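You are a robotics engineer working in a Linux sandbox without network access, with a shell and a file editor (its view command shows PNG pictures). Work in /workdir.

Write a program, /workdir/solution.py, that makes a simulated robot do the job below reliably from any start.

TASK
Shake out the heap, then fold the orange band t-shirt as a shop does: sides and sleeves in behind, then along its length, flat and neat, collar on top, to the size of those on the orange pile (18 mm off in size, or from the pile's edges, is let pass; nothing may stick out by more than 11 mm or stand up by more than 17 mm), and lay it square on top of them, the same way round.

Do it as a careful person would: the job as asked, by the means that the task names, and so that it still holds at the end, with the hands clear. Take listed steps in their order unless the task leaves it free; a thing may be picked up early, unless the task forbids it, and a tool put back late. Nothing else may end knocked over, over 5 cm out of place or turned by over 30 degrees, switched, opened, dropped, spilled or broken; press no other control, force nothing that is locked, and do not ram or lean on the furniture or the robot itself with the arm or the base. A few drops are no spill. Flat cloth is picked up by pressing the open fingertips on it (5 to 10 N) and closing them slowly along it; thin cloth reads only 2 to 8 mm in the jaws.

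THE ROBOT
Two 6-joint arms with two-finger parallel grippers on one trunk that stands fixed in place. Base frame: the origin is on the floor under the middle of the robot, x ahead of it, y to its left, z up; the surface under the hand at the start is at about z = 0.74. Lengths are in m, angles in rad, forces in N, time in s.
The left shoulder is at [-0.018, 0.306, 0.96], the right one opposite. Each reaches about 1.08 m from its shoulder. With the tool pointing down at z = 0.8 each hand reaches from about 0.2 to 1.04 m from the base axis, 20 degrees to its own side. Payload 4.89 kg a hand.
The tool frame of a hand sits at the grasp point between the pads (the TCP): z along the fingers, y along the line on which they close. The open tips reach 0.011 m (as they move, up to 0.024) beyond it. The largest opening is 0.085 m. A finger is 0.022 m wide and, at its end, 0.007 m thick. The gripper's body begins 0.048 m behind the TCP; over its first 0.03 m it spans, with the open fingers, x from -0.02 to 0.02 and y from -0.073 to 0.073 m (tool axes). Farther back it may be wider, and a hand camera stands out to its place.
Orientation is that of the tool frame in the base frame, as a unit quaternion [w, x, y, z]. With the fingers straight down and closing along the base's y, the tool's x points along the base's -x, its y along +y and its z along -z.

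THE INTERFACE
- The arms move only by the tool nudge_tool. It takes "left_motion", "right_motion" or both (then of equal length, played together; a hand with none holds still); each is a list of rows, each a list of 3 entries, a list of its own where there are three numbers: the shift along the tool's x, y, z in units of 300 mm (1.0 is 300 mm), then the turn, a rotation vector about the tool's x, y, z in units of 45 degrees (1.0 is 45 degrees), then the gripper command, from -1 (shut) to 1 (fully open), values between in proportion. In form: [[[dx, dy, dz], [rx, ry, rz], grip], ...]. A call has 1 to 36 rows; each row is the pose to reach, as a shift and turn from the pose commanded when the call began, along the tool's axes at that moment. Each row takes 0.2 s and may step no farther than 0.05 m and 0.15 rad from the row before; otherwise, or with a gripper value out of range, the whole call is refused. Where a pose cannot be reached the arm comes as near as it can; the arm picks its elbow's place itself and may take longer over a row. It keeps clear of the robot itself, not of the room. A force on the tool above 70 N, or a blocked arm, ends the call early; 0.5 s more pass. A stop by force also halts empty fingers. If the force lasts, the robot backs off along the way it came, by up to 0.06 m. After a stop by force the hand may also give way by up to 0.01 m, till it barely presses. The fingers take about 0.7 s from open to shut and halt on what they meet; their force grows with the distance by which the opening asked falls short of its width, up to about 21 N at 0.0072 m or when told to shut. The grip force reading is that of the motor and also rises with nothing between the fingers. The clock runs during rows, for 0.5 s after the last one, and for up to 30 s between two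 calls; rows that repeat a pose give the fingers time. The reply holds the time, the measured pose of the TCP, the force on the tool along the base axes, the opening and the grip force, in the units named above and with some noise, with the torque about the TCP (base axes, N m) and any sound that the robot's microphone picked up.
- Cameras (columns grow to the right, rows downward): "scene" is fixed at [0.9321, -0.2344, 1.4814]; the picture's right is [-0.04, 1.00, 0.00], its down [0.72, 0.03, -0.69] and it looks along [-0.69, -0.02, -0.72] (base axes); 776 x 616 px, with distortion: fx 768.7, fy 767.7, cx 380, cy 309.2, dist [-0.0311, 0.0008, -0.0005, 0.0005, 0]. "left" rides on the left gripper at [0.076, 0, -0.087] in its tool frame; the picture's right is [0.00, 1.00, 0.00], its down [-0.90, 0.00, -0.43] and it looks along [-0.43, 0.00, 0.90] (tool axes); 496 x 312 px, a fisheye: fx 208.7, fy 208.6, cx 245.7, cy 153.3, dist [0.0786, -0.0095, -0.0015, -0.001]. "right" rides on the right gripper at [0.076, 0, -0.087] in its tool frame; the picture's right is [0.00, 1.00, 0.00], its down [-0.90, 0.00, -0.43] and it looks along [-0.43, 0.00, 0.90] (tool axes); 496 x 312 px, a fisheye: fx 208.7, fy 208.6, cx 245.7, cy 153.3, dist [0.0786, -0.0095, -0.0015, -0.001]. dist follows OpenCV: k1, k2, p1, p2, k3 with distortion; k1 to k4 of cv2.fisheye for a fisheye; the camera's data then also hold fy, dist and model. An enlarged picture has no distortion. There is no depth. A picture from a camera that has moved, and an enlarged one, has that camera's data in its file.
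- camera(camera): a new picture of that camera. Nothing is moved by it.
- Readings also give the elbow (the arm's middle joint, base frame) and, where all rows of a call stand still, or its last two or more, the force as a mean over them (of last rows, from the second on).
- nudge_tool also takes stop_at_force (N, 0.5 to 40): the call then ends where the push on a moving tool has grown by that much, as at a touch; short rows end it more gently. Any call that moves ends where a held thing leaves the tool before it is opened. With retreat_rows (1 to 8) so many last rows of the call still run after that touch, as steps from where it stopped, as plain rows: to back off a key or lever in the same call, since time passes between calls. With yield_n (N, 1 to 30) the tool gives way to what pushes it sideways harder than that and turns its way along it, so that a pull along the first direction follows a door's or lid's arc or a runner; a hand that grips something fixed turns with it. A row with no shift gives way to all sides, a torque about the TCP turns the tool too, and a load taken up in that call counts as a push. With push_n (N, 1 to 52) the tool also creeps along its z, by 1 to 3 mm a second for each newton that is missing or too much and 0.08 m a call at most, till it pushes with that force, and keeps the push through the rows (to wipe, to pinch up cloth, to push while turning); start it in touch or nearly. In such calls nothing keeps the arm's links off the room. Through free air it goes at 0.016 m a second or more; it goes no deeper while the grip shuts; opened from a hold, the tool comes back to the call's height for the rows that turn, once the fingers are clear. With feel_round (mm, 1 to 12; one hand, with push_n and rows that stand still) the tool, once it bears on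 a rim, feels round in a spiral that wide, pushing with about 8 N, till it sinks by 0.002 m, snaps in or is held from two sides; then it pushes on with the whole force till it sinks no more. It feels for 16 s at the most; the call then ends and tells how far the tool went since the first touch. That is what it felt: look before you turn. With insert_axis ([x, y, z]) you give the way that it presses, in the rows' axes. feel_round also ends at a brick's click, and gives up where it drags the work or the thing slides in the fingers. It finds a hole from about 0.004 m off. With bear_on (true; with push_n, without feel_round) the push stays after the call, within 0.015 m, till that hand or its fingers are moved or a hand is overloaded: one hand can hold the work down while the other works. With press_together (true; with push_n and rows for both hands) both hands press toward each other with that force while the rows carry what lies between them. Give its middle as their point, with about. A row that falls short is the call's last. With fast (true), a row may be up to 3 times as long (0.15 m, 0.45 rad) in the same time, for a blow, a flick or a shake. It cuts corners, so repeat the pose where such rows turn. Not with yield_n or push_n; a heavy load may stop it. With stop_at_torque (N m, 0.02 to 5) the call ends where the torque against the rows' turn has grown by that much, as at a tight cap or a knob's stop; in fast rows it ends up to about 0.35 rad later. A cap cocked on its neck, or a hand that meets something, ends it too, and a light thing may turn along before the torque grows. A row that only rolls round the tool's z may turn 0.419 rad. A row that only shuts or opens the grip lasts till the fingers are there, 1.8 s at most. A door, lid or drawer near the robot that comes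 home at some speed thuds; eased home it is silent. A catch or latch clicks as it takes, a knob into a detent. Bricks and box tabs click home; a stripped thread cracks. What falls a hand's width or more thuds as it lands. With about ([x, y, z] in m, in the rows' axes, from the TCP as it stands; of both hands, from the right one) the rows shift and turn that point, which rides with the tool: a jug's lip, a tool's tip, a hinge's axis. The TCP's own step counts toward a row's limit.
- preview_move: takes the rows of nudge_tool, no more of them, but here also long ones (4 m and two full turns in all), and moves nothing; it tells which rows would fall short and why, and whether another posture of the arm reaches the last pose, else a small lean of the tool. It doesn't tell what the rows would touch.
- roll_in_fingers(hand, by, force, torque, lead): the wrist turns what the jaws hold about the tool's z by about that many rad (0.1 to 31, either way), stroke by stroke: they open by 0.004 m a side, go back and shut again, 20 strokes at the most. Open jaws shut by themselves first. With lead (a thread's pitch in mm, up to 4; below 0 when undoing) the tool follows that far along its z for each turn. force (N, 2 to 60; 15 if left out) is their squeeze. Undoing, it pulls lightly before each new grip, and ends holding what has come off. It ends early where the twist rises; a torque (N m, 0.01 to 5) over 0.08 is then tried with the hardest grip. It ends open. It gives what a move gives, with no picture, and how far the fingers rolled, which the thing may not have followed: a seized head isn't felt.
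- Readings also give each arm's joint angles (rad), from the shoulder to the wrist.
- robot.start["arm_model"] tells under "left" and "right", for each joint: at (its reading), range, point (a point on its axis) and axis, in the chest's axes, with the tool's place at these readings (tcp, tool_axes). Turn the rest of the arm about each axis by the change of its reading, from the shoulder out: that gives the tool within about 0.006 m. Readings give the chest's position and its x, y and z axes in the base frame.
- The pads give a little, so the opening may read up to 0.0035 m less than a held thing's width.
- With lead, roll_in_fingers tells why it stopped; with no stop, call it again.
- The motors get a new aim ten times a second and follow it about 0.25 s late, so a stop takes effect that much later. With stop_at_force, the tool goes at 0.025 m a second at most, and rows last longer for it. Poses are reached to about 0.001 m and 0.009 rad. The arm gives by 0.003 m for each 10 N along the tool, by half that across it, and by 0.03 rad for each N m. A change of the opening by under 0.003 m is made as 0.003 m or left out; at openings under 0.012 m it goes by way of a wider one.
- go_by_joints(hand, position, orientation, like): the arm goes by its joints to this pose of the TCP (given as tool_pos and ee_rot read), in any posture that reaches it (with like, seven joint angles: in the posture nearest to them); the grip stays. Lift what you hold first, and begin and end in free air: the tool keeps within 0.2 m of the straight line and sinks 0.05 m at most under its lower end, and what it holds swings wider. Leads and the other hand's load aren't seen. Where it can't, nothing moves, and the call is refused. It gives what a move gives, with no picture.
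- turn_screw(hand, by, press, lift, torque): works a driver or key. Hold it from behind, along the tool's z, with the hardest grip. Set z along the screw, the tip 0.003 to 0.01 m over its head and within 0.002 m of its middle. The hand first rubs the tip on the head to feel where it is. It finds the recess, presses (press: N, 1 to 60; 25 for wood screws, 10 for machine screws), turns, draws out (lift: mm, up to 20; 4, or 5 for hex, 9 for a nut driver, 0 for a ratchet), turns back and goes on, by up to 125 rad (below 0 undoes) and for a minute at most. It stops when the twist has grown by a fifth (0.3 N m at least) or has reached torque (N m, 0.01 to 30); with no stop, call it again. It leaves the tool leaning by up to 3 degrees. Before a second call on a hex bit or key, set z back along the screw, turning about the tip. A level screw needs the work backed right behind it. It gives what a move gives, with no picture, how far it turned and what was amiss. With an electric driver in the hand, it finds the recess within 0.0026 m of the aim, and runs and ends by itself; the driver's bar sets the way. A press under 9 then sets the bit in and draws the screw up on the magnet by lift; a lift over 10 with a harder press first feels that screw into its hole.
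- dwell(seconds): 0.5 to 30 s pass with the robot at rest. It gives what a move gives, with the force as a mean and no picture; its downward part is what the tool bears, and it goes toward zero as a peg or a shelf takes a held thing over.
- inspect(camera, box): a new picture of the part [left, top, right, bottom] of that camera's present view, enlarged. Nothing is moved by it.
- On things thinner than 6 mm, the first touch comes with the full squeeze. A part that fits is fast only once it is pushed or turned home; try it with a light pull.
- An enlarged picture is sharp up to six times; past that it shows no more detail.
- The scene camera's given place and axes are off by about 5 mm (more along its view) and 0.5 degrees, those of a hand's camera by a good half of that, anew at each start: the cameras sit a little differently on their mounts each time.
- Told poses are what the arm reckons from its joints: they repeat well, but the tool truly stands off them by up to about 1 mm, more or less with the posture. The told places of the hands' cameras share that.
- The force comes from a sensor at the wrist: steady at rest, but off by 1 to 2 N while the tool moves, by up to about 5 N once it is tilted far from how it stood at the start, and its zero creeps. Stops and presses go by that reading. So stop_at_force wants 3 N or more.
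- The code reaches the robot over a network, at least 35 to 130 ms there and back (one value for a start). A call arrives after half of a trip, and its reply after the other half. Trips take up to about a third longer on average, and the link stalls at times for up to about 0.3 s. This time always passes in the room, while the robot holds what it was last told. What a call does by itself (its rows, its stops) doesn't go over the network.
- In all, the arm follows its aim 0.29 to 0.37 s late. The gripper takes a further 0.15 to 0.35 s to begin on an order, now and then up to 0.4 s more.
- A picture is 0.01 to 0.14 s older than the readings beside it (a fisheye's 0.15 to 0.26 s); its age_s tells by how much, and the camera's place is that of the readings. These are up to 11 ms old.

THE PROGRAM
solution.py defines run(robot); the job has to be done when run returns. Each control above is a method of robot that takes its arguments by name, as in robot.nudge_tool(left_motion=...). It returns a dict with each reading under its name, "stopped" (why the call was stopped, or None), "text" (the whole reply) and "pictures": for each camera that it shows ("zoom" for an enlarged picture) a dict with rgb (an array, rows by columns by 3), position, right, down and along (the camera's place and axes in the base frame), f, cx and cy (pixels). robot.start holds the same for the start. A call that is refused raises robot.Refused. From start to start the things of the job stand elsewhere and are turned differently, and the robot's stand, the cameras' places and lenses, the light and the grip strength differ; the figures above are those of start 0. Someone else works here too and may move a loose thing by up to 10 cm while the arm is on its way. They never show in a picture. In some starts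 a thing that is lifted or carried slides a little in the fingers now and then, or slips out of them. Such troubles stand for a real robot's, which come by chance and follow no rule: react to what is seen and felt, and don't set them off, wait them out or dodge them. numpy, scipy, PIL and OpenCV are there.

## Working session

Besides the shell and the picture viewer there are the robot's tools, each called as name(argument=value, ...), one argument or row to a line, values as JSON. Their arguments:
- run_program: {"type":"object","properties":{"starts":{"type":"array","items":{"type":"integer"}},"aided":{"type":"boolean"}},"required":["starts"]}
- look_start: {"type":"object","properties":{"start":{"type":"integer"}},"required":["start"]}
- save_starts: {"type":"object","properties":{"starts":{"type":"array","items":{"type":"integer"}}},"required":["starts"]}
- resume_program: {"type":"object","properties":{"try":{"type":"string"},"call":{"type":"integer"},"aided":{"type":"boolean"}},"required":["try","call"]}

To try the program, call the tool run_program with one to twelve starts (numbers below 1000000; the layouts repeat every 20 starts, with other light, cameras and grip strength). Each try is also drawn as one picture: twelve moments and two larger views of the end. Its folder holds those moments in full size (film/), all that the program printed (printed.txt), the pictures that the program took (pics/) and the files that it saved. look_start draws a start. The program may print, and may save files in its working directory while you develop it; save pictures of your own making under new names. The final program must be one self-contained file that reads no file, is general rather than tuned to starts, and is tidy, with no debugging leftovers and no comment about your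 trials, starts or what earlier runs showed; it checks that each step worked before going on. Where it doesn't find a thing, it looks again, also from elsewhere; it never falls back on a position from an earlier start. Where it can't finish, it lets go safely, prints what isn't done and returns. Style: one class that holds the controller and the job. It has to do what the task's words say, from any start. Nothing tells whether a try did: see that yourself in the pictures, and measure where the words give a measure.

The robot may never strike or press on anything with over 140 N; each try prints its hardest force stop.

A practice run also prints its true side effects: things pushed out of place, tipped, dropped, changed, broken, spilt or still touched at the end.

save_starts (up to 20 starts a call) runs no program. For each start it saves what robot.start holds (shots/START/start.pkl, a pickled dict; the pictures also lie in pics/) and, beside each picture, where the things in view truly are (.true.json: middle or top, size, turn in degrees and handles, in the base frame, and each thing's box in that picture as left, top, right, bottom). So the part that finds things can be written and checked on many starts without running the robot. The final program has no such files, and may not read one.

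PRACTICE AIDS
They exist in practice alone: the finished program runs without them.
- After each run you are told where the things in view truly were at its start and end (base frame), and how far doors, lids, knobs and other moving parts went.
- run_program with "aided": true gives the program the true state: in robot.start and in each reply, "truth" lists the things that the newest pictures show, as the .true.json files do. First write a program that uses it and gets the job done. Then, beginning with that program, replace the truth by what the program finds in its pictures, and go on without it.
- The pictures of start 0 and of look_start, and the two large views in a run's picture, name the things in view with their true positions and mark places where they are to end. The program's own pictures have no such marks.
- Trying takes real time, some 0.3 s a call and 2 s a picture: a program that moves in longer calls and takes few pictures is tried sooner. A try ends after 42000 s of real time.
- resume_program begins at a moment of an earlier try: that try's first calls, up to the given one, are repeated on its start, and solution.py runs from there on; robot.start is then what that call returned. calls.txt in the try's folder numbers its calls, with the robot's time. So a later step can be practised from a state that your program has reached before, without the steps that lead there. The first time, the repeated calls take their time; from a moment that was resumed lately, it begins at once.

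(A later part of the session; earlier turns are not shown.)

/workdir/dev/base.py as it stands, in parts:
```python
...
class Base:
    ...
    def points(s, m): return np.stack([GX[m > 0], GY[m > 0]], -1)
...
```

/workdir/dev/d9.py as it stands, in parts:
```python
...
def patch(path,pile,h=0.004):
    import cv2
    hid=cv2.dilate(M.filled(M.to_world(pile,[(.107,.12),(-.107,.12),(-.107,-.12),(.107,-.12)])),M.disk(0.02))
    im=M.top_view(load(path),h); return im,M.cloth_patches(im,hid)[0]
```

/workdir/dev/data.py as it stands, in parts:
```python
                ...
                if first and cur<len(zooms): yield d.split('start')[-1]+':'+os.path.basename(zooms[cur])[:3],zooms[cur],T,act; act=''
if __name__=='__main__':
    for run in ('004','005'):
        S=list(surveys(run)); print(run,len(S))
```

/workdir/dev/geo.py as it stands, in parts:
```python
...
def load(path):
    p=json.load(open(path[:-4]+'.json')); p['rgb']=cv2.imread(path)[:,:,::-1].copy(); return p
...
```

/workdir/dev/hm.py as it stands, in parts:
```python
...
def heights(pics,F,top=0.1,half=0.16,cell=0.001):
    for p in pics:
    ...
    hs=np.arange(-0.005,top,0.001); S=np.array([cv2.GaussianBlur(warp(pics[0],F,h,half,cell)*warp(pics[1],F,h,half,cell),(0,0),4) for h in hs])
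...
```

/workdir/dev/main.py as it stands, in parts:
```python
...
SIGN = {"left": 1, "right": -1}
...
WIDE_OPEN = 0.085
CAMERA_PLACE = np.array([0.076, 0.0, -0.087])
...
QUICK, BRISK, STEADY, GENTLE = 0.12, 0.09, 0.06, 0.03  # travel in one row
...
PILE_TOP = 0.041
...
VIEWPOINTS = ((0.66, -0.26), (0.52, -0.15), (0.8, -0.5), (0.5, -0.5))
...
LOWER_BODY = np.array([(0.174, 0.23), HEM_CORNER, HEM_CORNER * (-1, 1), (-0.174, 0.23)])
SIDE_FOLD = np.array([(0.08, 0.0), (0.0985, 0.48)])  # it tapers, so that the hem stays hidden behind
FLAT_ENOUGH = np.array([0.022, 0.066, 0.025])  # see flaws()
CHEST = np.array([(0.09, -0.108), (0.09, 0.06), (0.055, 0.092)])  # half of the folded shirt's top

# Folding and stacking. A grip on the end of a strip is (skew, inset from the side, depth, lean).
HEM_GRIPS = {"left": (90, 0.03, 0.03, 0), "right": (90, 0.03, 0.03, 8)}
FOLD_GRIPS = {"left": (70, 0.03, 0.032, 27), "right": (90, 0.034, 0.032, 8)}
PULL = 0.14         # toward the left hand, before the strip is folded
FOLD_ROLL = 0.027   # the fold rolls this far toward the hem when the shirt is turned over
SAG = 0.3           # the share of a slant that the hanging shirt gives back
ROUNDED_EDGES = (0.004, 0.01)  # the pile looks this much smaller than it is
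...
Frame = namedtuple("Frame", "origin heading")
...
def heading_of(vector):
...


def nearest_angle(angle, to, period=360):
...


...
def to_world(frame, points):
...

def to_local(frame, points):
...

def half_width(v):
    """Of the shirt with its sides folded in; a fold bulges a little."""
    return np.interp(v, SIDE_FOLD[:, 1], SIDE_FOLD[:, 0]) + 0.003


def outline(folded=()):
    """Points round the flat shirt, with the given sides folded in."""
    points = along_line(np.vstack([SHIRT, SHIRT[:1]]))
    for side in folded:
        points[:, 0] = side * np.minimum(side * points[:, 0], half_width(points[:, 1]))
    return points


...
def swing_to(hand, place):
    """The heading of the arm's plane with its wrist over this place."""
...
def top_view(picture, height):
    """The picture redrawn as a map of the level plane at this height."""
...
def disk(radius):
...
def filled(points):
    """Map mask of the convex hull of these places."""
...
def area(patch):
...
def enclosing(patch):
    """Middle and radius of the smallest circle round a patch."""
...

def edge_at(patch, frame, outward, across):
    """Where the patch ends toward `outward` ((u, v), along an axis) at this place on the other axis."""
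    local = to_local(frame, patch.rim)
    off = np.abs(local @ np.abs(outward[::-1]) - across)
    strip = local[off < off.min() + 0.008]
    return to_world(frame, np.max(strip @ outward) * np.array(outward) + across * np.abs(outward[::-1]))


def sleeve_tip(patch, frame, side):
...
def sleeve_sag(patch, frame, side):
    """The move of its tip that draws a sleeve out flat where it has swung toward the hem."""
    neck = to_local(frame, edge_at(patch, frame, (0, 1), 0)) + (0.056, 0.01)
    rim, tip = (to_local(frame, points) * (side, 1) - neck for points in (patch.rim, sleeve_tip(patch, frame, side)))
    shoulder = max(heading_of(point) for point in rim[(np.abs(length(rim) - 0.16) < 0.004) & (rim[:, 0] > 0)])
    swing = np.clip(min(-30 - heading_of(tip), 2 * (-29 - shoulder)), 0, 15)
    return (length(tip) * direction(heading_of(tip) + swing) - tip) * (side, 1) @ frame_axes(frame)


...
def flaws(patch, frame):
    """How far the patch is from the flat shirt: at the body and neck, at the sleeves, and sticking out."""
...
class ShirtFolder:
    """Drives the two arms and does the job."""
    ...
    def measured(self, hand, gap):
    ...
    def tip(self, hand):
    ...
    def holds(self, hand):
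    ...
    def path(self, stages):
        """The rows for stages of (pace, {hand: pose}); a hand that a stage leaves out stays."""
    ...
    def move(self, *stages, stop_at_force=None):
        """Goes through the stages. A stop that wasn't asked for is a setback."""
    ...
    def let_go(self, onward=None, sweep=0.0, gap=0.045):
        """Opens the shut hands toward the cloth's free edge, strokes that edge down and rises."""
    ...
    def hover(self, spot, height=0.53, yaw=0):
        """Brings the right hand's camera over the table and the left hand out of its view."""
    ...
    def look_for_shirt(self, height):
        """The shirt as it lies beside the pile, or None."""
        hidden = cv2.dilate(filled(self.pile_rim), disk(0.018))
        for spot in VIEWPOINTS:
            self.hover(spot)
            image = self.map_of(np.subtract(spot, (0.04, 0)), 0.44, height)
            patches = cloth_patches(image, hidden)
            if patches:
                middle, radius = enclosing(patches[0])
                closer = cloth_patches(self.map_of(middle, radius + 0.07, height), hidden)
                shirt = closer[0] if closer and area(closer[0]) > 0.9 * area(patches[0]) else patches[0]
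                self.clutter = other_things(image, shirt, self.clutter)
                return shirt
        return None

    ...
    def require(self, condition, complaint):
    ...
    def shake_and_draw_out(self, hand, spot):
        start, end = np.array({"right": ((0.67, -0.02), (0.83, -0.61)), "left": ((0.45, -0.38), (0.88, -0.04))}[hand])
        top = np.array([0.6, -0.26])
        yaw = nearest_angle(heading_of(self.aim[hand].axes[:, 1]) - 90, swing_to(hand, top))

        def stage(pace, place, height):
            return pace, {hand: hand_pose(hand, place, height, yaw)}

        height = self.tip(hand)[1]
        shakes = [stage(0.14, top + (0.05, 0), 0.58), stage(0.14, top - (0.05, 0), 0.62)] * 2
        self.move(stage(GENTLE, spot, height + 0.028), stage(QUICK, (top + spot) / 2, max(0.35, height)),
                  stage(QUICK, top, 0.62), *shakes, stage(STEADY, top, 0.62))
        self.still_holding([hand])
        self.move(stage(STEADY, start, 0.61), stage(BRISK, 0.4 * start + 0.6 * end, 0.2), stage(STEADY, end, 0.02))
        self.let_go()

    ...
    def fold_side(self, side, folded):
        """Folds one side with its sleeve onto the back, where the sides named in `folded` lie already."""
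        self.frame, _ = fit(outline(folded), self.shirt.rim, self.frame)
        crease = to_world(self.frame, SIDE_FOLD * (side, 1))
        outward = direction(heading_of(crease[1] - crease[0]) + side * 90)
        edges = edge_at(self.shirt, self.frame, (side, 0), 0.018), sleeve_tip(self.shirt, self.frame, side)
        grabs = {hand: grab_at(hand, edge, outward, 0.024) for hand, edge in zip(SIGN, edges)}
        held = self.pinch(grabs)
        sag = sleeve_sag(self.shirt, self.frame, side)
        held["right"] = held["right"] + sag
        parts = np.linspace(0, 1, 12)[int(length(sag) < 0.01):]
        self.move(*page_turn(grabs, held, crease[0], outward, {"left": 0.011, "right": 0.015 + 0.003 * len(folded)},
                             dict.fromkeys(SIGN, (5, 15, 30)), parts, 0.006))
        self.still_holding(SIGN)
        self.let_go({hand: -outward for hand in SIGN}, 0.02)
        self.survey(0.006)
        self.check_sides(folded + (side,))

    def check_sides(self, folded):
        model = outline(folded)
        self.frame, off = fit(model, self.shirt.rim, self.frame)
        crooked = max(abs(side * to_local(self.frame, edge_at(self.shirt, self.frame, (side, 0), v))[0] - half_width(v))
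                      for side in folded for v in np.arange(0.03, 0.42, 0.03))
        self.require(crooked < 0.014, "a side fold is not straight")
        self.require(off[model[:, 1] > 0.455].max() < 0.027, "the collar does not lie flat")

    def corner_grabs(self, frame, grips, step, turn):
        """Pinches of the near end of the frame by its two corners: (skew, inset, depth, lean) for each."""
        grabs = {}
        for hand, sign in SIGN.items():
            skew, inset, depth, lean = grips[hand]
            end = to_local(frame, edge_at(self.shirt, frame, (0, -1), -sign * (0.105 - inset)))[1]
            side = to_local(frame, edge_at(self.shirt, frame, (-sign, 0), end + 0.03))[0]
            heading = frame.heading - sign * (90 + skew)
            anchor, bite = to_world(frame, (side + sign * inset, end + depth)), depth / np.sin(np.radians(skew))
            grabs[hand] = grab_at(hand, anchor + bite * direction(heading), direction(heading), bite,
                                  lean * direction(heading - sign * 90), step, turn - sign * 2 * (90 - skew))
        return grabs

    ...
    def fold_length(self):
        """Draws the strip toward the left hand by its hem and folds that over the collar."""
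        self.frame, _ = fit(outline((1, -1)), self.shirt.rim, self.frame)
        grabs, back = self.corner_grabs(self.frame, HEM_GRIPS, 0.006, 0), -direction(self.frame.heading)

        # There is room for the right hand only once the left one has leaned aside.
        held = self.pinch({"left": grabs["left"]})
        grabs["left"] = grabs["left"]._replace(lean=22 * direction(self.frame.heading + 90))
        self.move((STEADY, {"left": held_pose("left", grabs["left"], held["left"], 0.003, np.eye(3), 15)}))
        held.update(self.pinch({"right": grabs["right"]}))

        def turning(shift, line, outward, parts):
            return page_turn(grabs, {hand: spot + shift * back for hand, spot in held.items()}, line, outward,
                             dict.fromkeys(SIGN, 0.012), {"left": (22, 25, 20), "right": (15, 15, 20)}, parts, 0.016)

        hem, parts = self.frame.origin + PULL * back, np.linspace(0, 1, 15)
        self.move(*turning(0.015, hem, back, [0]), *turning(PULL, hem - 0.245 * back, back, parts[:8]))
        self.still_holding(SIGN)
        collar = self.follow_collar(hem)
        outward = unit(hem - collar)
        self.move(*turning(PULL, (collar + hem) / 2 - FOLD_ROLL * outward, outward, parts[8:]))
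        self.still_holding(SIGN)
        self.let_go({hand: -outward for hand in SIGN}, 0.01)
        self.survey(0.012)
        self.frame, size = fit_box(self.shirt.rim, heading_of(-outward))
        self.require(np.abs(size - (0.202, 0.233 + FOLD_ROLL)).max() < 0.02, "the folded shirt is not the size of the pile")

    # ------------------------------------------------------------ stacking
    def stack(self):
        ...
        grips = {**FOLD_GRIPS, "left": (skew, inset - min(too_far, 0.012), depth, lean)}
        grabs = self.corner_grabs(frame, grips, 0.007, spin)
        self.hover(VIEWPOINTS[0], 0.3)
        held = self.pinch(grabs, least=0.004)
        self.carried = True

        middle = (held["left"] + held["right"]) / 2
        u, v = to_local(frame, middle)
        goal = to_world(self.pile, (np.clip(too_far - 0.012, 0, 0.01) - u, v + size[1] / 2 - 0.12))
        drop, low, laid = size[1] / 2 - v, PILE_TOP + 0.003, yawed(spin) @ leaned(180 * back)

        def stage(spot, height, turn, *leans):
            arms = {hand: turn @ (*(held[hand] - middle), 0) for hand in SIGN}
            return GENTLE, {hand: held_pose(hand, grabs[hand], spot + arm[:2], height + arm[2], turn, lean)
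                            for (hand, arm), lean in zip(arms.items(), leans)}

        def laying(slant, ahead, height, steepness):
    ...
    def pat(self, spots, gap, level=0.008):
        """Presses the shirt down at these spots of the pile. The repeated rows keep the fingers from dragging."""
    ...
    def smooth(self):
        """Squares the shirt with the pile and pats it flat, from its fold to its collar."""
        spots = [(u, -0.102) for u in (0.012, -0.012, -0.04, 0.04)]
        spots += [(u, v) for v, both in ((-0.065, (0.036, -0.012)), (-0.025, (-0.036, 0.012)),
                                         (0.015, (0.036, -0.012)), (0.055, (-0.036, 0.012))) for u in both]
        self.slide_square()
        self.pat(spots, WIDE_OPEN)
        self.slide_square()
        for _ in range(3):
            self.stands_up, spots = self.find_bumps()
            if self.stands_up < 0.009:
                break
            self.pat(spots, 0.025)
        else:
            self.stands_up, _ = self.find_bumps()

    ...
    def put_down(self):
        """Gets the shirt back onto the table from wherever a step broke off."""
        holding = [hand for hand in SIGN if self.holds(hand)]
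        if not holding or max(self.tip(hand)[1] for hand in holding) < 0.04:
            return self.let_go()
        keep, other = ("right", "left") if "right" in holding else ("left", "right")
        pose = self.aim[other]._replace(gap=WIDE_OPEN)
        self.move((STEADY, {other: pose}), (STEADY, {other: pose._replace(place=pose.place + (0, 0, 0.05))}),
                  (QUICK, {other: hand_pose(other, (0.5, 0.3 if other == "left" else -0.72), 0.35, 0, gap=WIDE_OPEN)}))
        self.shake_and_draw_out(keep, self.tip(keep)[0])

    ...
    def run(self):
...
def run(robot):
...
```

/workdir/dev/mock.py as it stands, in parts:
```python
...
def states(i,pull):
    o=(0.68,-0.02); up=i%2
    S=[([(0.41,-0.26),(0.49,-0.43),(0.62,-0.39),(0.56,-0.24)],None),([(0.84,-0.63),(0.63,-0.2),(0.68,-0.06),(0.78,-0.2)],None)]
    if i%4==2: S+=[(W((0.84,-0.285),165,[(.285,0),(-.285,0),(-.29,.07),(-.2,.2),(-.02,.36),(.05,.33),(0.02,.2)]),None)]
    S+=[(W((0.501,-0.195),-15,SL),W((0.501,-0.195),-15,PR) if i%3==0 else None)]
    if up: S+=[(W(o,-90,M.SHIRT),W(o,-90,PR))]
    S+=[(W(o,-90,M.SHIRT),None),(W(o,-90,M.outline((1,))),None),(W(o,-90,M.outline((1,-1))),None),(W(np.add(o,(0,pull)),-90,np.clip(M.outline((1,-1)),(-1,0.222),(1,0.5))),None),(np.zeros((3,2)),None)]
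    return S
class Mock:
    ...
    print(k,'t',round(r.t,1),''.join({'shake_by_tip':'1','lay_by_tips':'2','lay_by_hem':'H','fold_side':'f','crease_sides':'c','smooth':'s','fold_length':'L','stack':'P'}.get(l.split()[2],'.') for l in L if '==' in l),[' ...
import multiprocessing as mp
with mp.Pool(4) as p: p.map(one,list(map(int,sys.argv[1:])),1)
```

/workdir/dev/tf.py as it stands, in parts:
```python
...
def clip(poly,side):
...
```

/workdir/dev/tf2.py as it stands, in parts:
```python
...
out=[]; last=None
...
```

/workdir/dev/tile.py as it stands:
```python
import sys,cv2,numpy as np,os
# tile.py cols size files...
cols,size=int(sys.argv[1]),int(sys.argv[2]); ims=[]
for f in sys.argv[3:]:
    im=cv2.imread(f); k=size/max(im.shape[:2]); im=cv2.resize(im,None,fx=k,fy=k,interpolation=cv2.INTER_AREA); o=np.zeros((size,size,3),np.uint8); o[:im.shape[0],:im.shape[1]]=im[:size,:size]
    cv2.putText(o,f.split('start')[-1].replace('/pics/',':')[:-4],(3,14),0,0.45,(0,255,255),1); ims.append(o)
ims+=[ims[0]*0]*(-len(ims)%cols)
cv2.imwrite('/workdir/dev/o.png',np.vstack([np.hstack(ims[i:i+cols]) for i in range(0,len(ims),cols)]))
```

View /workdir/dev/o.png

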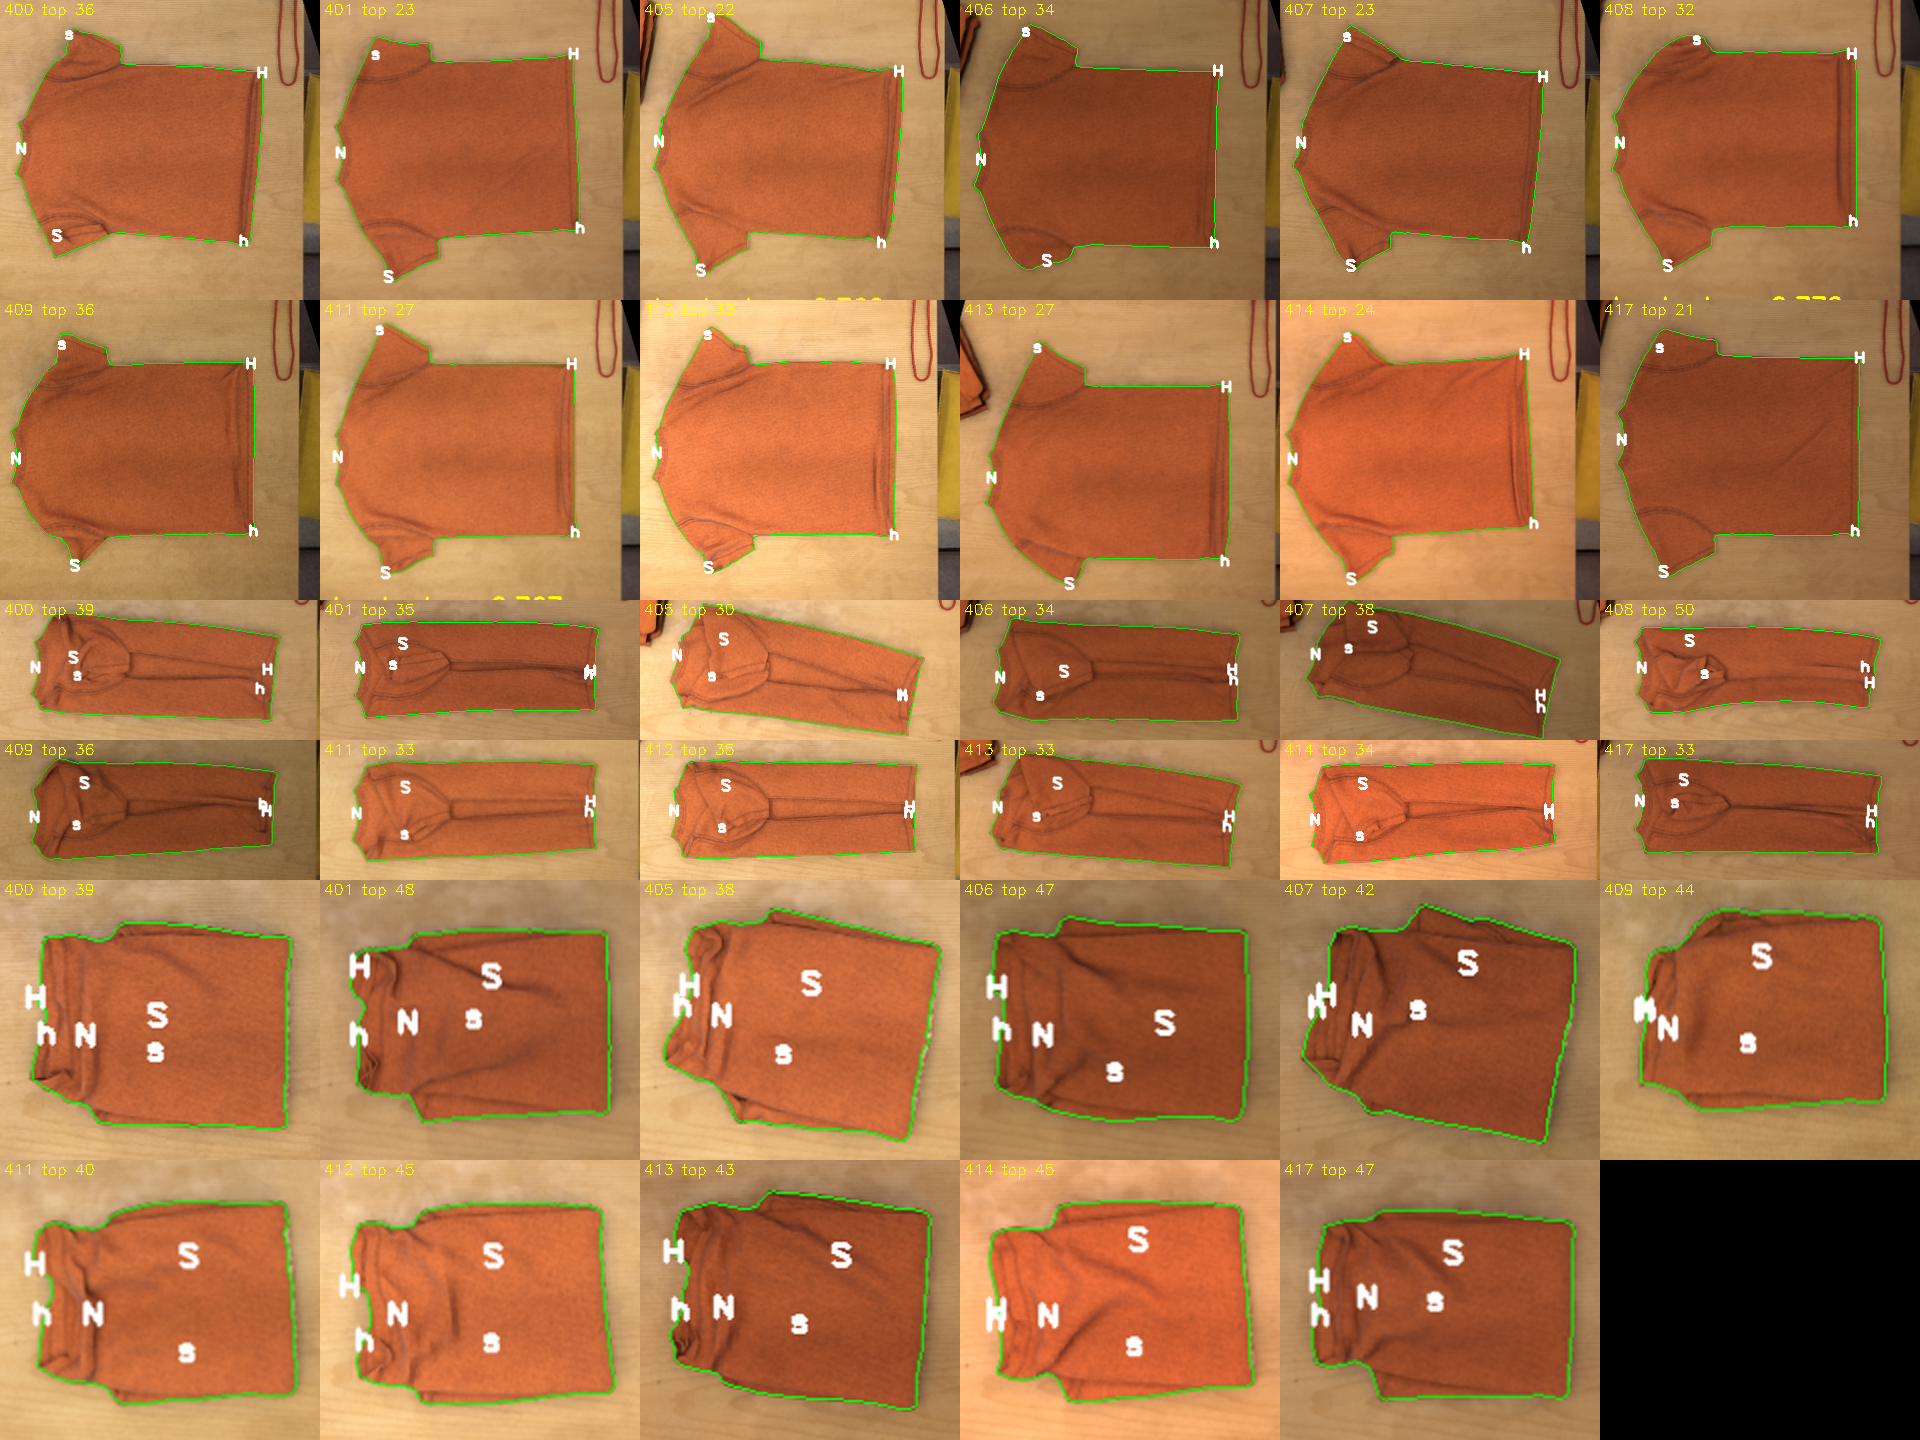

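```bash
cd /workdir; grep -h "== [0-9]* \(start\|shake\|put_down\|take_off\)" runs/01[4567]_start*/log.txt | awk '{print $6}' | sort -n | head -5 | tr '\n' ' '; echo; grep -B3 -h "SETBACK" runs/015_start371/log.txt runs/016_start380/log.txt runs/017_start406/log.txt | cut -c1-170; grep -B1 "left the" runs/016_start386/log.txt | cut -c1-200
python3 - <<'EOF'
s=open('/workdir/dev/main.py').read()
def rep(a,b):
    global s
    assert s.count(a)==1,(s.count(a),a); s=s.replace(a,b)
rep('''SIDE_FOLD = np.array([(0.08, 0.0), (0.0985, 0.48)])  # it tapers, so that the hem stays hidden behind
FLAT_ENOUGH = np.array([0.022, 0.066, 0.025])  # see flaws()
''','''FLAT_ENOUGH = np.array([0.022, 0.057, 0.025])  # see flaws()
''')
rep('''HEM_GRIPS = {''','''# The side folds taper to keep the hem hidden; the second is made narrower, as it rolls out when hung.
SIDE_FOLDS = {1: np.array([(0.086, 0.0), (0.1035, 0.48)]), -1: np.array([(-0.078, 0.0), (-0.093, 0.48)])}
HEM_GRIPS = {''')
rep('"left": (70, 0.03, 0.032, 27)','"left": (62, 0.034, 0.032, 27)')
rep("FOLD_ROLL = 0.027 ","FOLD_ROLL = 0.021 ")
rep("SAG = 0.3 ","SAG = 0.4 ")
rep('''def half_width(v):
    """Of the shirt with its sides folded in; a fold bulges a little."""
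    return np.interp(v, SIDE_FOLD[:, 1], SIDE_FOLD[:, 0]) + 0.003
''','''def half_width(side, v):
    """Of the shirt with this side folded in; a fold bulges a little."""
    return np.interp(v, SIDE_FOLDS[side][:, 1], side * SIDE_FOLDS[side][:, 0]) + 0.003
''')
rep("half_width(points[:, 1]))","half_width(side, points[:, 1]))")
rep("SIDE_FOLD * (side, 1))","SIDE_FOLDS[side])")
rep('''        crooked = max(abs(side * to_local(self.frame, edge_at(self.shirt, self.frame, (side, 0), v))[0] - half_width(v))
                      for side in folded for v in np.arange(0.03, 0.42, 0.03))
        self.require(crooked < 0.014, "a side fold is not straight")
''','''        crooked = max(abs(extent(self.shirt, self.frame, (side, 0), v) - half_width(side, v))
                      for side in folded for v in np.arange(0.09, 0.42, 0.03))
        self.require(crooked < 0.014, "a side fold is not straight")
''')
rep('''def edge_at(patch, frame, outward, across):
    """Where the patch ends toward `outward` ((u, v), along an axis) at this place on the other axis."""
    local = to_local(frame, patch.rim)
    off = np.abs(local @ np.abs(outward[::-1]) - across)
    strip = local[off < off.min() + 0.008]
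    return to_world(frame, np.max(strip @ outward) * np.array(outward) + across * np.abs(outward[::-1]))
''','''def extent(patch, frame, outward, across):
    """How far the patch goes toward `outward` ((u, v), along an axis) at this place on the other axis."""
    local = to_local(frame, patch.rim)
    off = np.abs(local @ np.abs(outward[::-1]) - across)
    return np.max(local[off < off.min() + 0.008] @ outward)
''')
rep("    neck = to_local(frame, edge_at(patch, frame, (0, 1), 0)) + (0.056, 0.01)\n","    neck = np.array([0.056, extent(patch, frame, (0, 1), 0) + 0.01])\n")
rep('''        edges = edge_at(self.shirt, self.frame, (side, 0), 0.018), sleeve_tip(self.shirt, self.frame, side)
''','''        hem_corner = to_world(self.frame, (side * extent(self.shirt, self.frame, (side, 0), 0.018), 0.018))
        edges = hem_corner, sleeve_tip(self.shirt, self.frame, side)
''')
rep('''        grabs = {}
        for hand, sign in SIGN.items():
            skew, inset, depth, lean = grips[hand]
            end = to_local(frame, edge_at(self.shirt, frame, (0, -1), -sign * (0.105 - inset)))[1]
            side = to_local(frame, edge_at(self.shirt, frame, (-sign, 0), end + 0.03))[0]
            heading = frame.heading - sign * (90 + skew)
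            anchor, bite = to_world(frame, (side + sign * inset, end + depth)), depth / np.sin(np.radians(skew))
''','''        grabs = {}
        for hand, sign in SIGN.items():
            skew, inset, depth, lean = grips[hand]
            near_end = 0.03 - extent(self.shirt, frame, (0, -1), -sign * 0.05)
            u = sign * (inset - extent(self.shirt, frame, (-sign, 0), near_end))
            anchor = to_world(frame, (u, depth - extent(self.shirt, frame, (0, -1), u)))
            heading, bite = frame.heading - sign * (90 + skew), depth / np.sin(np.radians(skew))
''')
rep('''        self.require(np.abs(size - (0.202, 0.233 + FOLD_ROLL)).max() < 0.02, "the folded shirt is not the size of the pile")
''','''        self.require(np.abs(size - FOLDED_SIZE).max() < 0.015, "the folded shirt is not the size of the pile")
''')
rep('''SAG = 0.4 ''','''FOLDED_SIZE = (0.201, 0.254)  # on the table; turned over onto the pile it gets wider and shorter
SAG = 0.4 ''')
rep("v + size[1] / 2 - 0.12))","v + size[1] / 2 - 0.116))")
rep('''            if patches:
                middle, radius = enclosing(patches[0])''','''            if patches and area(patches[0]) > 0.022:
                middle, radius = enclosing(patches[0])''')
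rep('''            if self.stands_up < 0.009:
                break
            self.pat(spots, 0.025)''','''            if self.stands_up < 0.007:
                break
            self.pat(spots, 0.025, 0.007)''')
open('/workdir/dev/main.py','w').write(s)
EOF
grep -n "edge_at\|SIDE_FOLD\b" dev/main.py; sed -n 38,66p dev/main.py
```

```text
0.027 0.0297 0.0297 0.0297 0.0298 
#82 [4831] t=161.0 nudg pinch<fold_length(7)  l [0.593,-0.041,0.769] F[-0.9,-0.1,2.4] w0.0067 | r [0.73,-0.023,0.763] F[0.0,0.1,0.3] w0.0563
#83 [4939] t=163.5 nudg pinch<fold_length(7) STOP l [0.593,-0.041,0.77] F[0.2,-0.6,2.2] w0.0067 | r [0.731,-0.04,0.768] F[-0.2,0.3,5.1] w0.0061
    ! ['stopped in row 7 (right hand): the held thing left the tool; the commanded pose is now the measured one']
    SETBACK stopped in row 7 (right hand): the held thing left the tool; the commanded pose is now the measured one
--
#14 [296] t=17.9 nudg pinch<shake_by_tip(7)  l [0.499,0.201,1.01] F[0.0,0.3,0.1] w0.0851 | r [0.533,-0.418,0.769] F[-0.7,-2.7,10.9] w0.0044
#15 [384] t=19.4 nudg shake_and_draw_out<shake_by_tip(12) STOP l [0.5,0.2,1.01] F[0.1,0.5,-0.2] w0.0851 | r [0.568,-0.337,1.115] F[-0.2,0.1,-0.2] w0.0
    ! ['stopped in row 5 (right hand): the held thing left the tool; the commanded pose is now the measured one']
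    SETBACK stopped in row 5 (right hand): the held thing left the tool; the commanded pose is now the measured one
--
#43 [2115] t=76.1 nudg hang<lay_by_hem(6) STOP l [0.528,-0.087,1.284] F[0.4,0.0,-0.5] w0.0032 | r [0.75,-0.354,1.284] F[-0.3,0.6,0.3] w0.0016
    ! ["stopped in row 3 (left hand): the force on the tool changed by as much as was asked; the commanded pose now lies on the row's line, as far along as the tool got"]
#44 [2318] t=82.3 nudg lay_by_hem<regrip(27)  l [0.501,-0.04,0.771] F[0.8,-0.5,1.3] w0.0032 | r [0.84,-0.04,0.771] F[0.0,0.4,-0.1] w0.0
    SETBACK None
--
#14 [460] t=18.4 nudg pinch<shake_by_tip(7)  l [0.5,0.199,1.01] F[0.6,-0.1,-0.5] w0.0853 | r [0.487,-0.259,0.768] F[-0.7,3.2,11.0] w0.0043
#15 [580] t=20.0 nudg shake_and_draw_out<shake_by_tip(12) STOP l [0.5,0.199,1.01] F[0.4,0.0,0.3] w0.0853 | r [0.544,-0.262,1.115] F[-0.5,0.3,-0.2] w0.0
    ! ['stopped in row 5 (right hand): the held thing left the tool; the commanded pose is now the measured one']
    SETBACK stopped in row 5 (right hand): the held thing left the tool; the commanded pose is now the measured one
#15 [486] t=19.9 nudg shake_and_draw_out<shake_by_tip(12) STOP l [0.501,0.2,1.01] F[-0.2,-0.2,-0.2] w0.0853 | r [0.602,-0.261,1.382] F[1.0,-0.7,-0.9] w0.0008
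    ! ['stopped in row 12 (right hand): the held thing left the tool; the commanded pose is now the measured one']
MAP_CORNER = np.array([0.2, -1.0])
MAP_CELL = 0.002
MAP_SIZE = (600, 500)
VIEWPOINTS = ((0.66, -0.26), (0.52, -0.15), (0.8, -0.5), (0.5, -0.5))

# The shirt
HEM_CORNER = np.array([0.172, 0.0])
HALF_SHIRT = np.array([HEM_CORNER, (0.175, 0.278), (0.212, 0.264), (0.269, 0.355),
                       (0.15, 0.436), (0.056, 0.48), (0.03, 0.463)])
SHIRT = np.vstack([HALF_SHIRT, HALF_SHIRT[::-1] * (-1, 1)])
LOWER_BODY = np.array([(0.174, 0.23), HEM_CORNER, HEM_CORNER * (-1, 1), (-0.174, 0.23)])
FLAT_ENOUGH = np.array([0.022, 0.057, 0.025])  # see flaws()
CHEST = np.array([(0.09, -0.108), (0.09, 0.06), (0.055, 0.092)])  # half of the folded shirt's top

# Folding and stacking. A grip on the end of a strip is (skew, inset from the side, depth, lean).
# The side folds taper to keep the hem hidden; the second is made narrower, as it rolls out when hung.
SIDE_FOLDS = {1: np.array([(0.086, 0.0), (0.1035, 0.48)]), -1: np.array([(-0.078, 0.0), (-0.093, 0.48)])}
HEM_GRIPS = {"left": (90, 0.03, 0.03, 0), "right": (90, 0.03, 0.03, 8)}
FOLD_GRIPS = {"left": (62, 0.034, 0.032, 27), "right": (90, 0.034, 0.032, 8)}
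PULL = 0.14         # toward the left hand, before the strip is folded
FOLD_ROLL = 0.021   # the fold rolls this far toward the hem when the shirt is turned over
FOLDED_SIZE = (0.201, 0.254)  # on the table; turned over onto the pile it gets wider and shorter
SAG = 0.4           # the share of a slant that the hanging shirt gives back
ROUNDED_EDGES = (0.004, 0.01)  # the pile looks this much smaller than it is
OFF_PILE, STICKS_OUT, STANDS_UP = 0.018, 0.011, 0.017

Pose = namedtuple("Pose", "place axes gap")
Frame = namedtuple("Frame", "origin heading")
Patch = namedtuple("Patch", "points rim printed")
```

```bash
cd /workdir; python3 - <<'EOF'
s=open('/workdir/dev/main.py').read()
def rep(a,b):
    global s
    assert s.count(a)==1,(s.count(a),a); s=s.replace(a,b)
rep('''        hidden = cv2.dilate(filled(self.pile_rim), disk(0.018))
        for spot in VIEWPOINTS:
            self.hover(spot)
''','''        for spot in VIEWPOINTS:
            self.hover(spot)
            behind = self.pile_rim + 0.13 * (self.pile_rim - spot + CAMERA_PLACE[:2])
            hidden = cv2.dilate(filled(np.vstack([self.pile_rim, behind])), disk(0.018))
''')
rep("            if patches and area(patches[0]) > 0.022:\n","            if patches:\n")
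open('/workdir/dev/main.py','w').write(s)
m=open('/workdir/dev/mock.py').read()
m=m.replace("import multiprocessing as mp\nwith mp.Pool(4) as p: p.map(one,list(map(int,sys.argv[1:])),1)","if __name__=='__main__':\n    import multiprocessing as mp\n    with mp.Pool(2) as p: p.map(one,list(map(int,sys.argv[1:])),1)")
m=m.replace("(-1,0.222),(1,0.5)","(-1,0.228),(1,0.5)")
open('/workdir/dev/mock.py','w').write(m)
EOF
cat > dev/t28.py <<'EOF'
# slip injection: from every holding state of a mock run, drop one hand and check put_down
import sys,copy,numpy as np; sys.path.insert(0,'/workdir/dev')
import mock, main as M
from collections import Counter
def one(i):
    r=mock.Mock(i,M.PULL); f=M.ShirtFolder(r); f.run(); out=[]
    for who,both in r.rec:
        if not any(w in who for w in ('hang','lay_','fold','stack','take_two','regrip','spread')) or 'pinch' in who or 'hover' in who or 'let_go' in who: continue
        for b in both[1::3]+both[-1:]:
            if not all(b[h][2]<-0.9 for h in M.SIGN): continue
            for lost in M.SIGN:
                q=mock.Mock.__new__(mock.Mock); q.__dict__.update(r.__dict__); q.st=dict(b); q.rec=[]; texts=[]
                rep=q.rep
                def rp(text='',lost=lost,q=q,rep=rep,texts=texts):
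                    x=rep(text)
                    if q.st[lost][2]<-0.9: x[lost+'_grip_width']=0.0
                    if text: texts.append(text)
                    return x
                q.rep=rp; g=M.ShirtFolder(q); g.reading=q.rep(); g.aim={h:g.measured(h,0.0) for h in M.SIGN}
                g.put_down(); g.hover(M.VIEWPOINTS[0])
                out.append((who.split('<')[0],lost,bool(texts)))
                if texts: print(i,who,'lost',lost,np.round(b['left'][0],2),np.round(b['right'][0],2),[t[:75].replace('would fall short','') for t in texts][:2],flush=True)
    print(i,sorted(Counter(out).items()))
import multiprocessing as mp
with mp.Pool(2) as p: p.map(one,list(map(int,sys.argv[1:])),1)
EOF
time python3 dev/t28.py 0 6 2>&1 | cut -c1-260 | tail -70
```

```text
The shirt lies folded on the pile.
0 lay_by_hem<regrip lost left [ 0.54 -0.1   1.28] [ 0.74 -0.34  1.28] ['left row 1  [ 0.54 -0.1   1.33] None;']
0 lay_by_hem<regrip lost right [ 0.54 -0.1   1.28] [ 0.74 -0.34  1.28] ['right row 1  [ 0.74 -0.34  1.33] None;']
0 lay_by_hem<regrip lost left [ 0.53 -0.09  1.28] [ 0.75 -0.35  1.28] ['left row 1  [ 0.53 -0.09  1.33] None;']
0 lay_by_hem<regrip lost right [ 0.53 -0.09  1.28] [ 0.75 -0.35  1.28] ['right row 1  [ 0.75 -0.35  1.33] None;']
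The shirt lies folded on the pile.
6 lay_by_tips<<genexpr> lost left [ 0.52 -0.08  1.26] [ 0.42 -0.48  1.26] ['left row 1  [ 0.52 -0.08  1.31] None;']
0 lay_by_hem<regrip lost left [ 0.53 -0.09  1.28] [ 0.75 -0.35  1.28] ['left row 1  [ 0.53 -0.09  1.33] None;']
0 lay_by_hem<regrip lost right [ 0.53 -0.09  1.28] [ 0.75 -0.35  1.28] ['right row 1  [ 0.75 -0.35  1.33] None;']
0 regrip<spread_out lost left [ 0.5  -0.12  1.27] [ 0.8  -0.27  1.28] ['left row 1  [ 0.5  -0.12  1.32] None;']
0 regrip<spread_out lost right [ 0.5  -0.12  1.27] [ 0.8  -0.27  1.28] ['right row 1  [ 0.8  -0.27  1.33] None;']
6 lay_by_hem<regrip lost left [ 0.54 -0.1   1.28] [ 0.74 -0.34  1.28] ['left row 1  [ 0.54 -0.1   1.33] None;']
6 lay_by_hem<regrip lost right [ 0.54 -0.1   1.28] [ 0.74 -0.34  1.28] ['right row 1  [ 0.74 -0.34  1.33] None;']
6 lay_by_hem<regrip lost left [ 0.53 -0.09  1.28] [ 0.75 -0.35  1.28] ['left row 1  [ 0.53 -0.09  1.33] None;']
6 lay_by_hem<regrip lost right [ 0.53 -0.09  1.28] [ 0.75 -0.35  1.28] ['right row 1  [ 0.75 -0.35  1.33] None;']
6 lay_by_hem<regrip lost left [ 0.53 -0.09  1.28] [ 0.75 -0.35  1.28] ['left row 1  [ 0.53 -0.09  1.33] None;']
6 lay_by_hem<regrip lost right [ 0.53 -0.09  1.28] [ 0.75 -0.35  1.28] ['right row 1  [ 0.75 -0.35  1.33] None;']
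6 regrip<spread_out lost left [ 0.5  -0.12  1.27] [ 0.8  -0.27  1.28] ['left row 1  [ 0.5  -0.12  1.32] None;']
6 regrip<spread_out lost right [ 0.5  -0.12  1.27] [ 0.8  -0.27  1.28] ['right row 1  [ 0.8  -0.27  1.33] None;']
0 fold_and_stack<work lost right [ 0.35 -0.6   0.83] [ 0.34 -0.76  0.85] [': clearance -0.027 row 1']
0 fold_and_stack<work lost right [ 0.33 -0.61  0.81] [ 0.32 -0.76  0.81] [': clearance -0.033 row 1']
0 [(('', 'left', False), 10), (('', 'right', False), 10), (('fold_and_stack', 'left', False), 25), (('fold_and_stack', 'right', False), 23), (('fold_and_stack', 'right', True), 2), (('fold_length', 'left', False), 2), (('fold_length', 'right', False), 2), (('f
6 [(('', 'left', False), 10), (('', 'right', False), 10), (('fold_and_stack', 'left', False), 25), (('fold_and_stack', 'right', False), 25), (('fold_length', 'left', False), 2), (('fold_length', 'right', False), 2), (('fold_side', 'left', False), 4), (('fold_s
real	0m15.919s
user	0m27.781s
sys	0m0.563s
```

```bash
cd /workdir; python3 - <<'EOF'
s=open('/workdir/dev/main.py').read()
def rep(a,b):
    global s
    assert s.count(a)==1,(s.count(a),a); s=s.replace(a,b)
rep('''        holding = [hand for hand in SIGN if self.holds(hand)]
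        if not holding or max(self.tip(hand)[1] for hand in holding) < 0.04:
            return self.let_go()
        keep, other = ("right", "left") if "right" in holding else ("left", "right")
        pose = self.aim[other]._replace(gap=WIDE_OPEN)
        self.move((STEADY, {other: pose}), (STEADY, {other: pose._replace(place=pose.place + (0, 0, 0.05))}),
                  (QUICK,''','''        aloft = [hand for hand in SIGN if self.holds(hand) and self.tip(hand)[1] > 0.1]
        if not aloft:
            return self.let_go()
        keep, other = ("right", "left") if "right" in aloft else ("left", "right")
        self.move((STEADY, {other: self.aim[other]._replace(gap=WIDE_OPEN)}),
                  (QUICK,''')
open('/workdir/dev/main.py','w').write(s)
EOF
time python3 dev/t28.py 0 6 13 11 2>&1 | grep -v "^[0-9]* \[" | cut -c1-260 | tail -40
```

```text
The shirt lies folded on the pile.
The shirt lies folded on the pile.
13 regrip<spread_out lost left [ 0.53 -0.28  1.01] [ 0.86 -0.3   1.02] ['right row 17  [ 0.83 -0.61  0.78] [-0.41  0.92  1.15  2.08 ', 'right row 0  [ 0.83 -0.61  0.78] [-0.41  0.92  1.15  2.08  ']
13 regrip<spread_out lost left [ 0.53 -0.19  0.91] [ 0.86 -0.2   0.91] ['right row 13  [ 0.79 -0.45  0.9 ] [-0.23  0.64  1.33  1.97 ', 'right row 0  [ 0.81 -0.57  0.88] [-0.38  0.76  1.19  1.95  ']
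The shirt lies folded on the pile.
The shirt lies folded on the pile.
11 regrip<spread_out lost left [ 0.5  -0.22  0.94] [ 0.83 -0.24  0.95] ['right row 15  [ 0.81 -0.53  0.84] [-0.33  0.77  1.27  2.05 ', 'right row 0  [ 0.83 -0.61  0.78] [-0.41  0.92  1.15  2.08  ']
real	0m30.289s
user	0m56.604s
sys	0m1.149s
```

```bash
cd /workdir; python3 - <<'EOF'
s=open('/workdir/dev/main.py').read()
def rep(a,b):
    global s
    assert s.count(a)==1,(s.count(a),a); s=s.replace(a,b)
rep('''        yaw = nearest_angle(heading_of(self.aim[hand].axes[:, 1]) - 90, swing_to(hand, top))
''','''        swing = swing_to(hand, top)
        yaw = swing + np.clip(nearest_angle(heading_of(self.aim[hand].axes[:, 1]) - 90 - swing, 0), -115, 115)
''')
open('/workdir/dev/main.py','w').write(s)
EOF
time python3 dev/t28.py 1 2 3 13 11 14 2>&1 | grep -v "^[0-9]* \[" | cut -c1-260 | tail -40
```

```text
The shirt lies folded on the pile.
The shirt lies folded on the pile.
The shirt lies folded on the pile.
The shirt lies folded on the pile.
The shirt lies folded on the pile.
The shirt lies folded on the pile.
real	0m43.384s
user	1m21.821s
sys	0m1.562s
```

```bash
cd /workdir; python3 dev/t25.py 017; python3 dev/tile.py 4 496 runs/017_start{400,405,406,407,409,412,413,414}/v_o1.png
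```

```text
400 rise 6.0 at [-59.  40.] T 34 off [14. -0.  7. 10.] out [ 2.  2. 10.  1.] [0.206 0.229] 1205
401 rise 7.5 at [69. 67.] T 33 off [ 5. -1. 12. 11.] out [2. 1. 8. 2.] [0.206 0.229] 1576
405 rise 7.5 at [82. 53.] T 37 off [13.  8. 14.  5.] out [1. 3. 8. 2.] [0.207 0.232] 1595
406 rise 7.5 at [ 69. -60.] T 35 off [ 7. -6. -5. 18.] out [1. 1. 2. 5.] [0.208 0.232] 1863
407 rise 6.0 at [  72. -101.] T 36 off [ 9. 14. 11.  7.] out [2. 1. 2. 1.] [0.207 0.231] 1524
409 rise 7.5 at [46. -6.] T 33 off [9. 5. 1. 9.] out [2. 1. 2. 4.] [0.206 0.23 ] 1464
411 rise 7.5 at [ 78. -82.] T 33 off [ 6. -0. 18.  9.] out [ 2.  2. 12.  2.] [0.206 0.23 ] 1327
412 rise 6.0 at [23.  4.] T 33 off [ 8. -2.  6.  7.] out [2. 1. 8. 2.] [0.207 0.23 ] 1363
413 rise 6.0 at [-61.  72.] T 30 off [10.  5.  7.  6.] out [2. 2. 2. 1.] [0.206 0.23 ] 1647
414 rise 7.5 at [ 24. -87.] T 34 off [10. -8. -4. 14.] out [2. 1. 2. 5.] [0.207 0.231] 1286
417 rise 7.5 at [ 78. -57.] T 35 off [32. -8.  4.  4.] out [4. 2. 5. 2.] [0.208 0.232] 1665
```

View /workdir/dev/o.png

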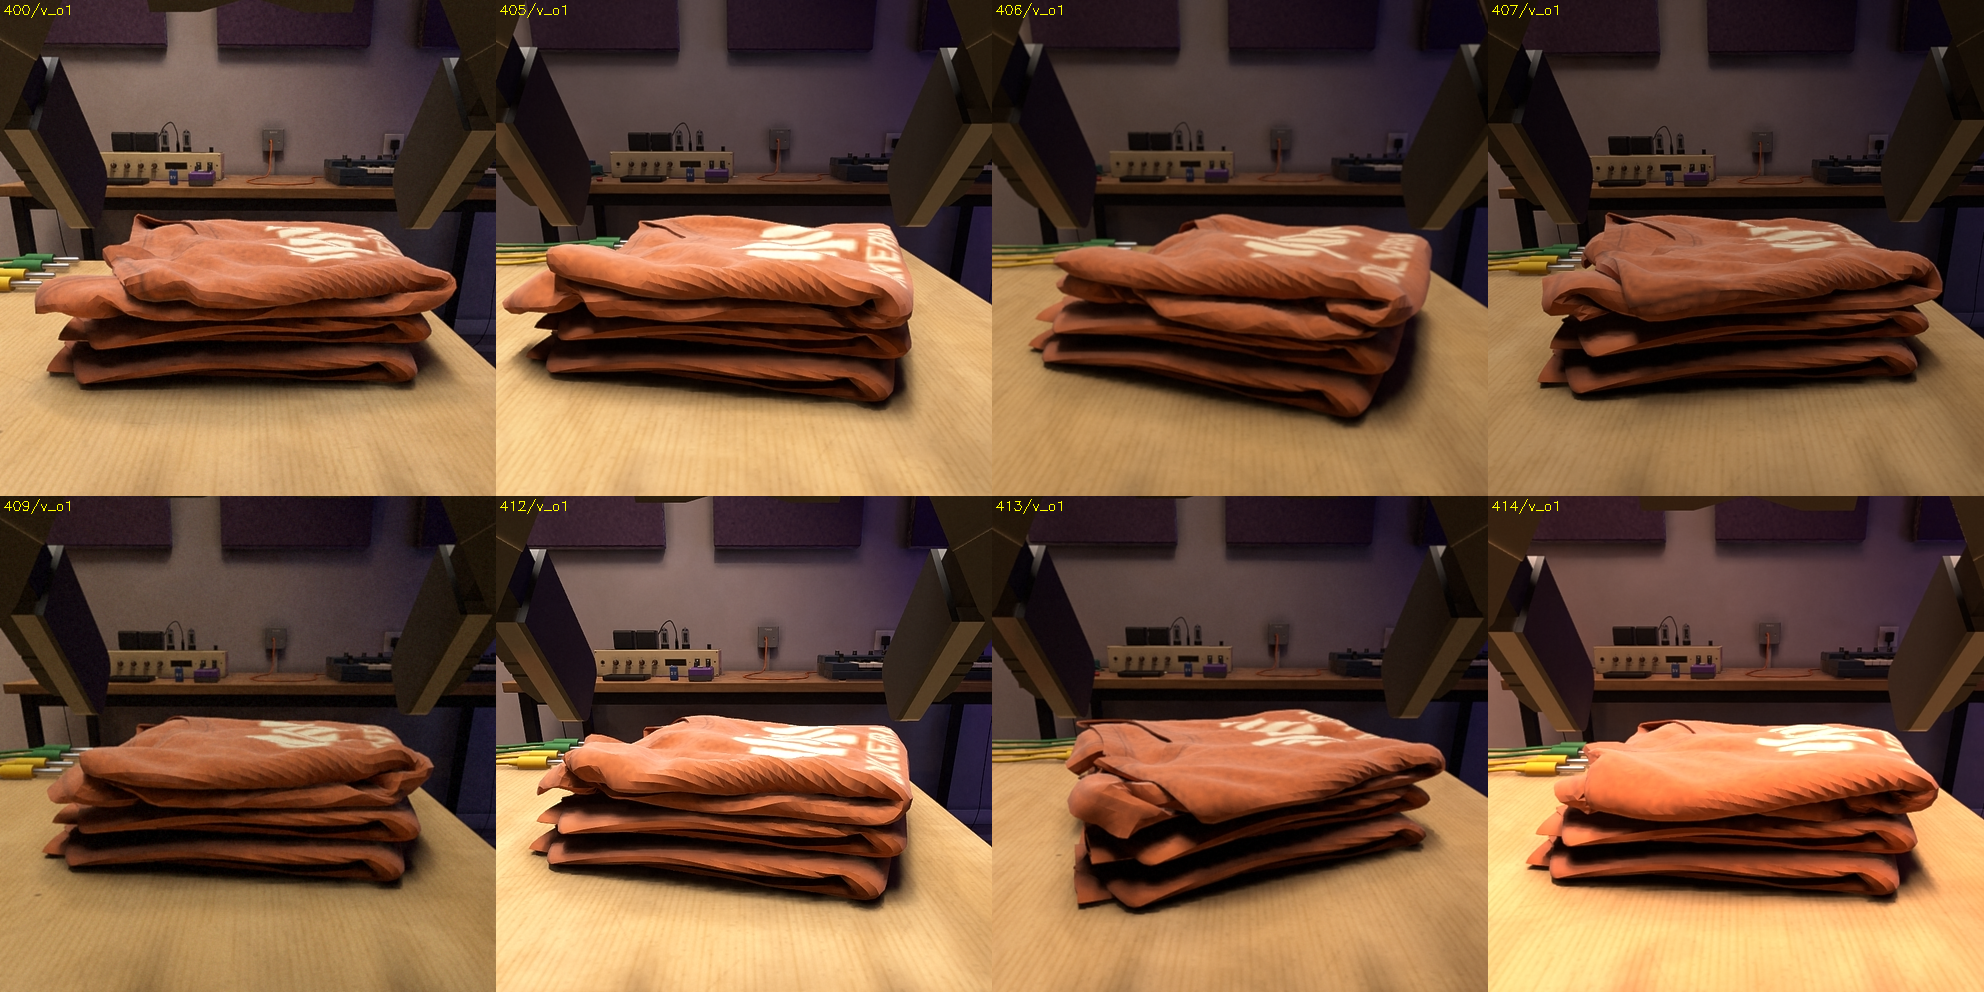

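```bash
cd /workdir; cat > dev/t29.py <<'EOF'
import sys,glob,pickle; sys.path.insert(0,'/workdir/dev')
from main import *
o=[]
for d in sorted(glob.glob('/workdir/runs/01[567]_start*')):
    try: D=pickle.load(open(d+'/s_end.pkl','rb')); E=pickle.load(open(d+'/end.pkl','rb'))
    except OSError: continue
    F=Frame(*E['pile']); inside=filled(to_world(F,np.vstack([CHEST,CHEST*(-1,1)])))>0
    first,second=map(grain,D['pics']); heights=PILE_TOP+np.arange(-0.004,0.07,0.0015)
    m=np.array([cv2.GaussianBlur(top_view(first,h)*top_view(second,h),(0,0),3)[inside] for h in heights])
    o.append((round(1000*(np.median(heights[m.argmax(0)])-PILE_TOP)),round(float(np.mean(m.max(0)>0.3)),2),int(1000*to_local(F,E['shirt'][2]).mean(0)[1])))
print(sorted(o))
EOF
python3 dev/t29.py
```

```text
[(11, 0.99, -11), (17, 0.99, -26), (18, 0.99, -20), (18, 1.0, -14), (20, 0.98, -57), (20, 0.99, -56), (22, 0.95, -41), (22, 0.97, -49), (22, 0.98, -14), (22, 0.99, -57), (22, 0.99, -40), (22, 0.99, -11), (23, 0.96, -15), (23, 0.98, -59), (23, 0.98, -49), (23, 0.99, -55), (23, 0.99, -40), (23, 0.99, -13), (23, 1.0, -20), (24, 0.97, -38), (24, 0.99, -8), (26, 0.98, -60), (26, 1.0, -52), (28, 0.97, -49), (28, 0.98, -42), (28, 0.99, -44), (29, 0.95, -4), (29, 0.97, -59), (29, 0.98, -37), (31, 0.96, -43), (34, 0.98, -62)]
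```

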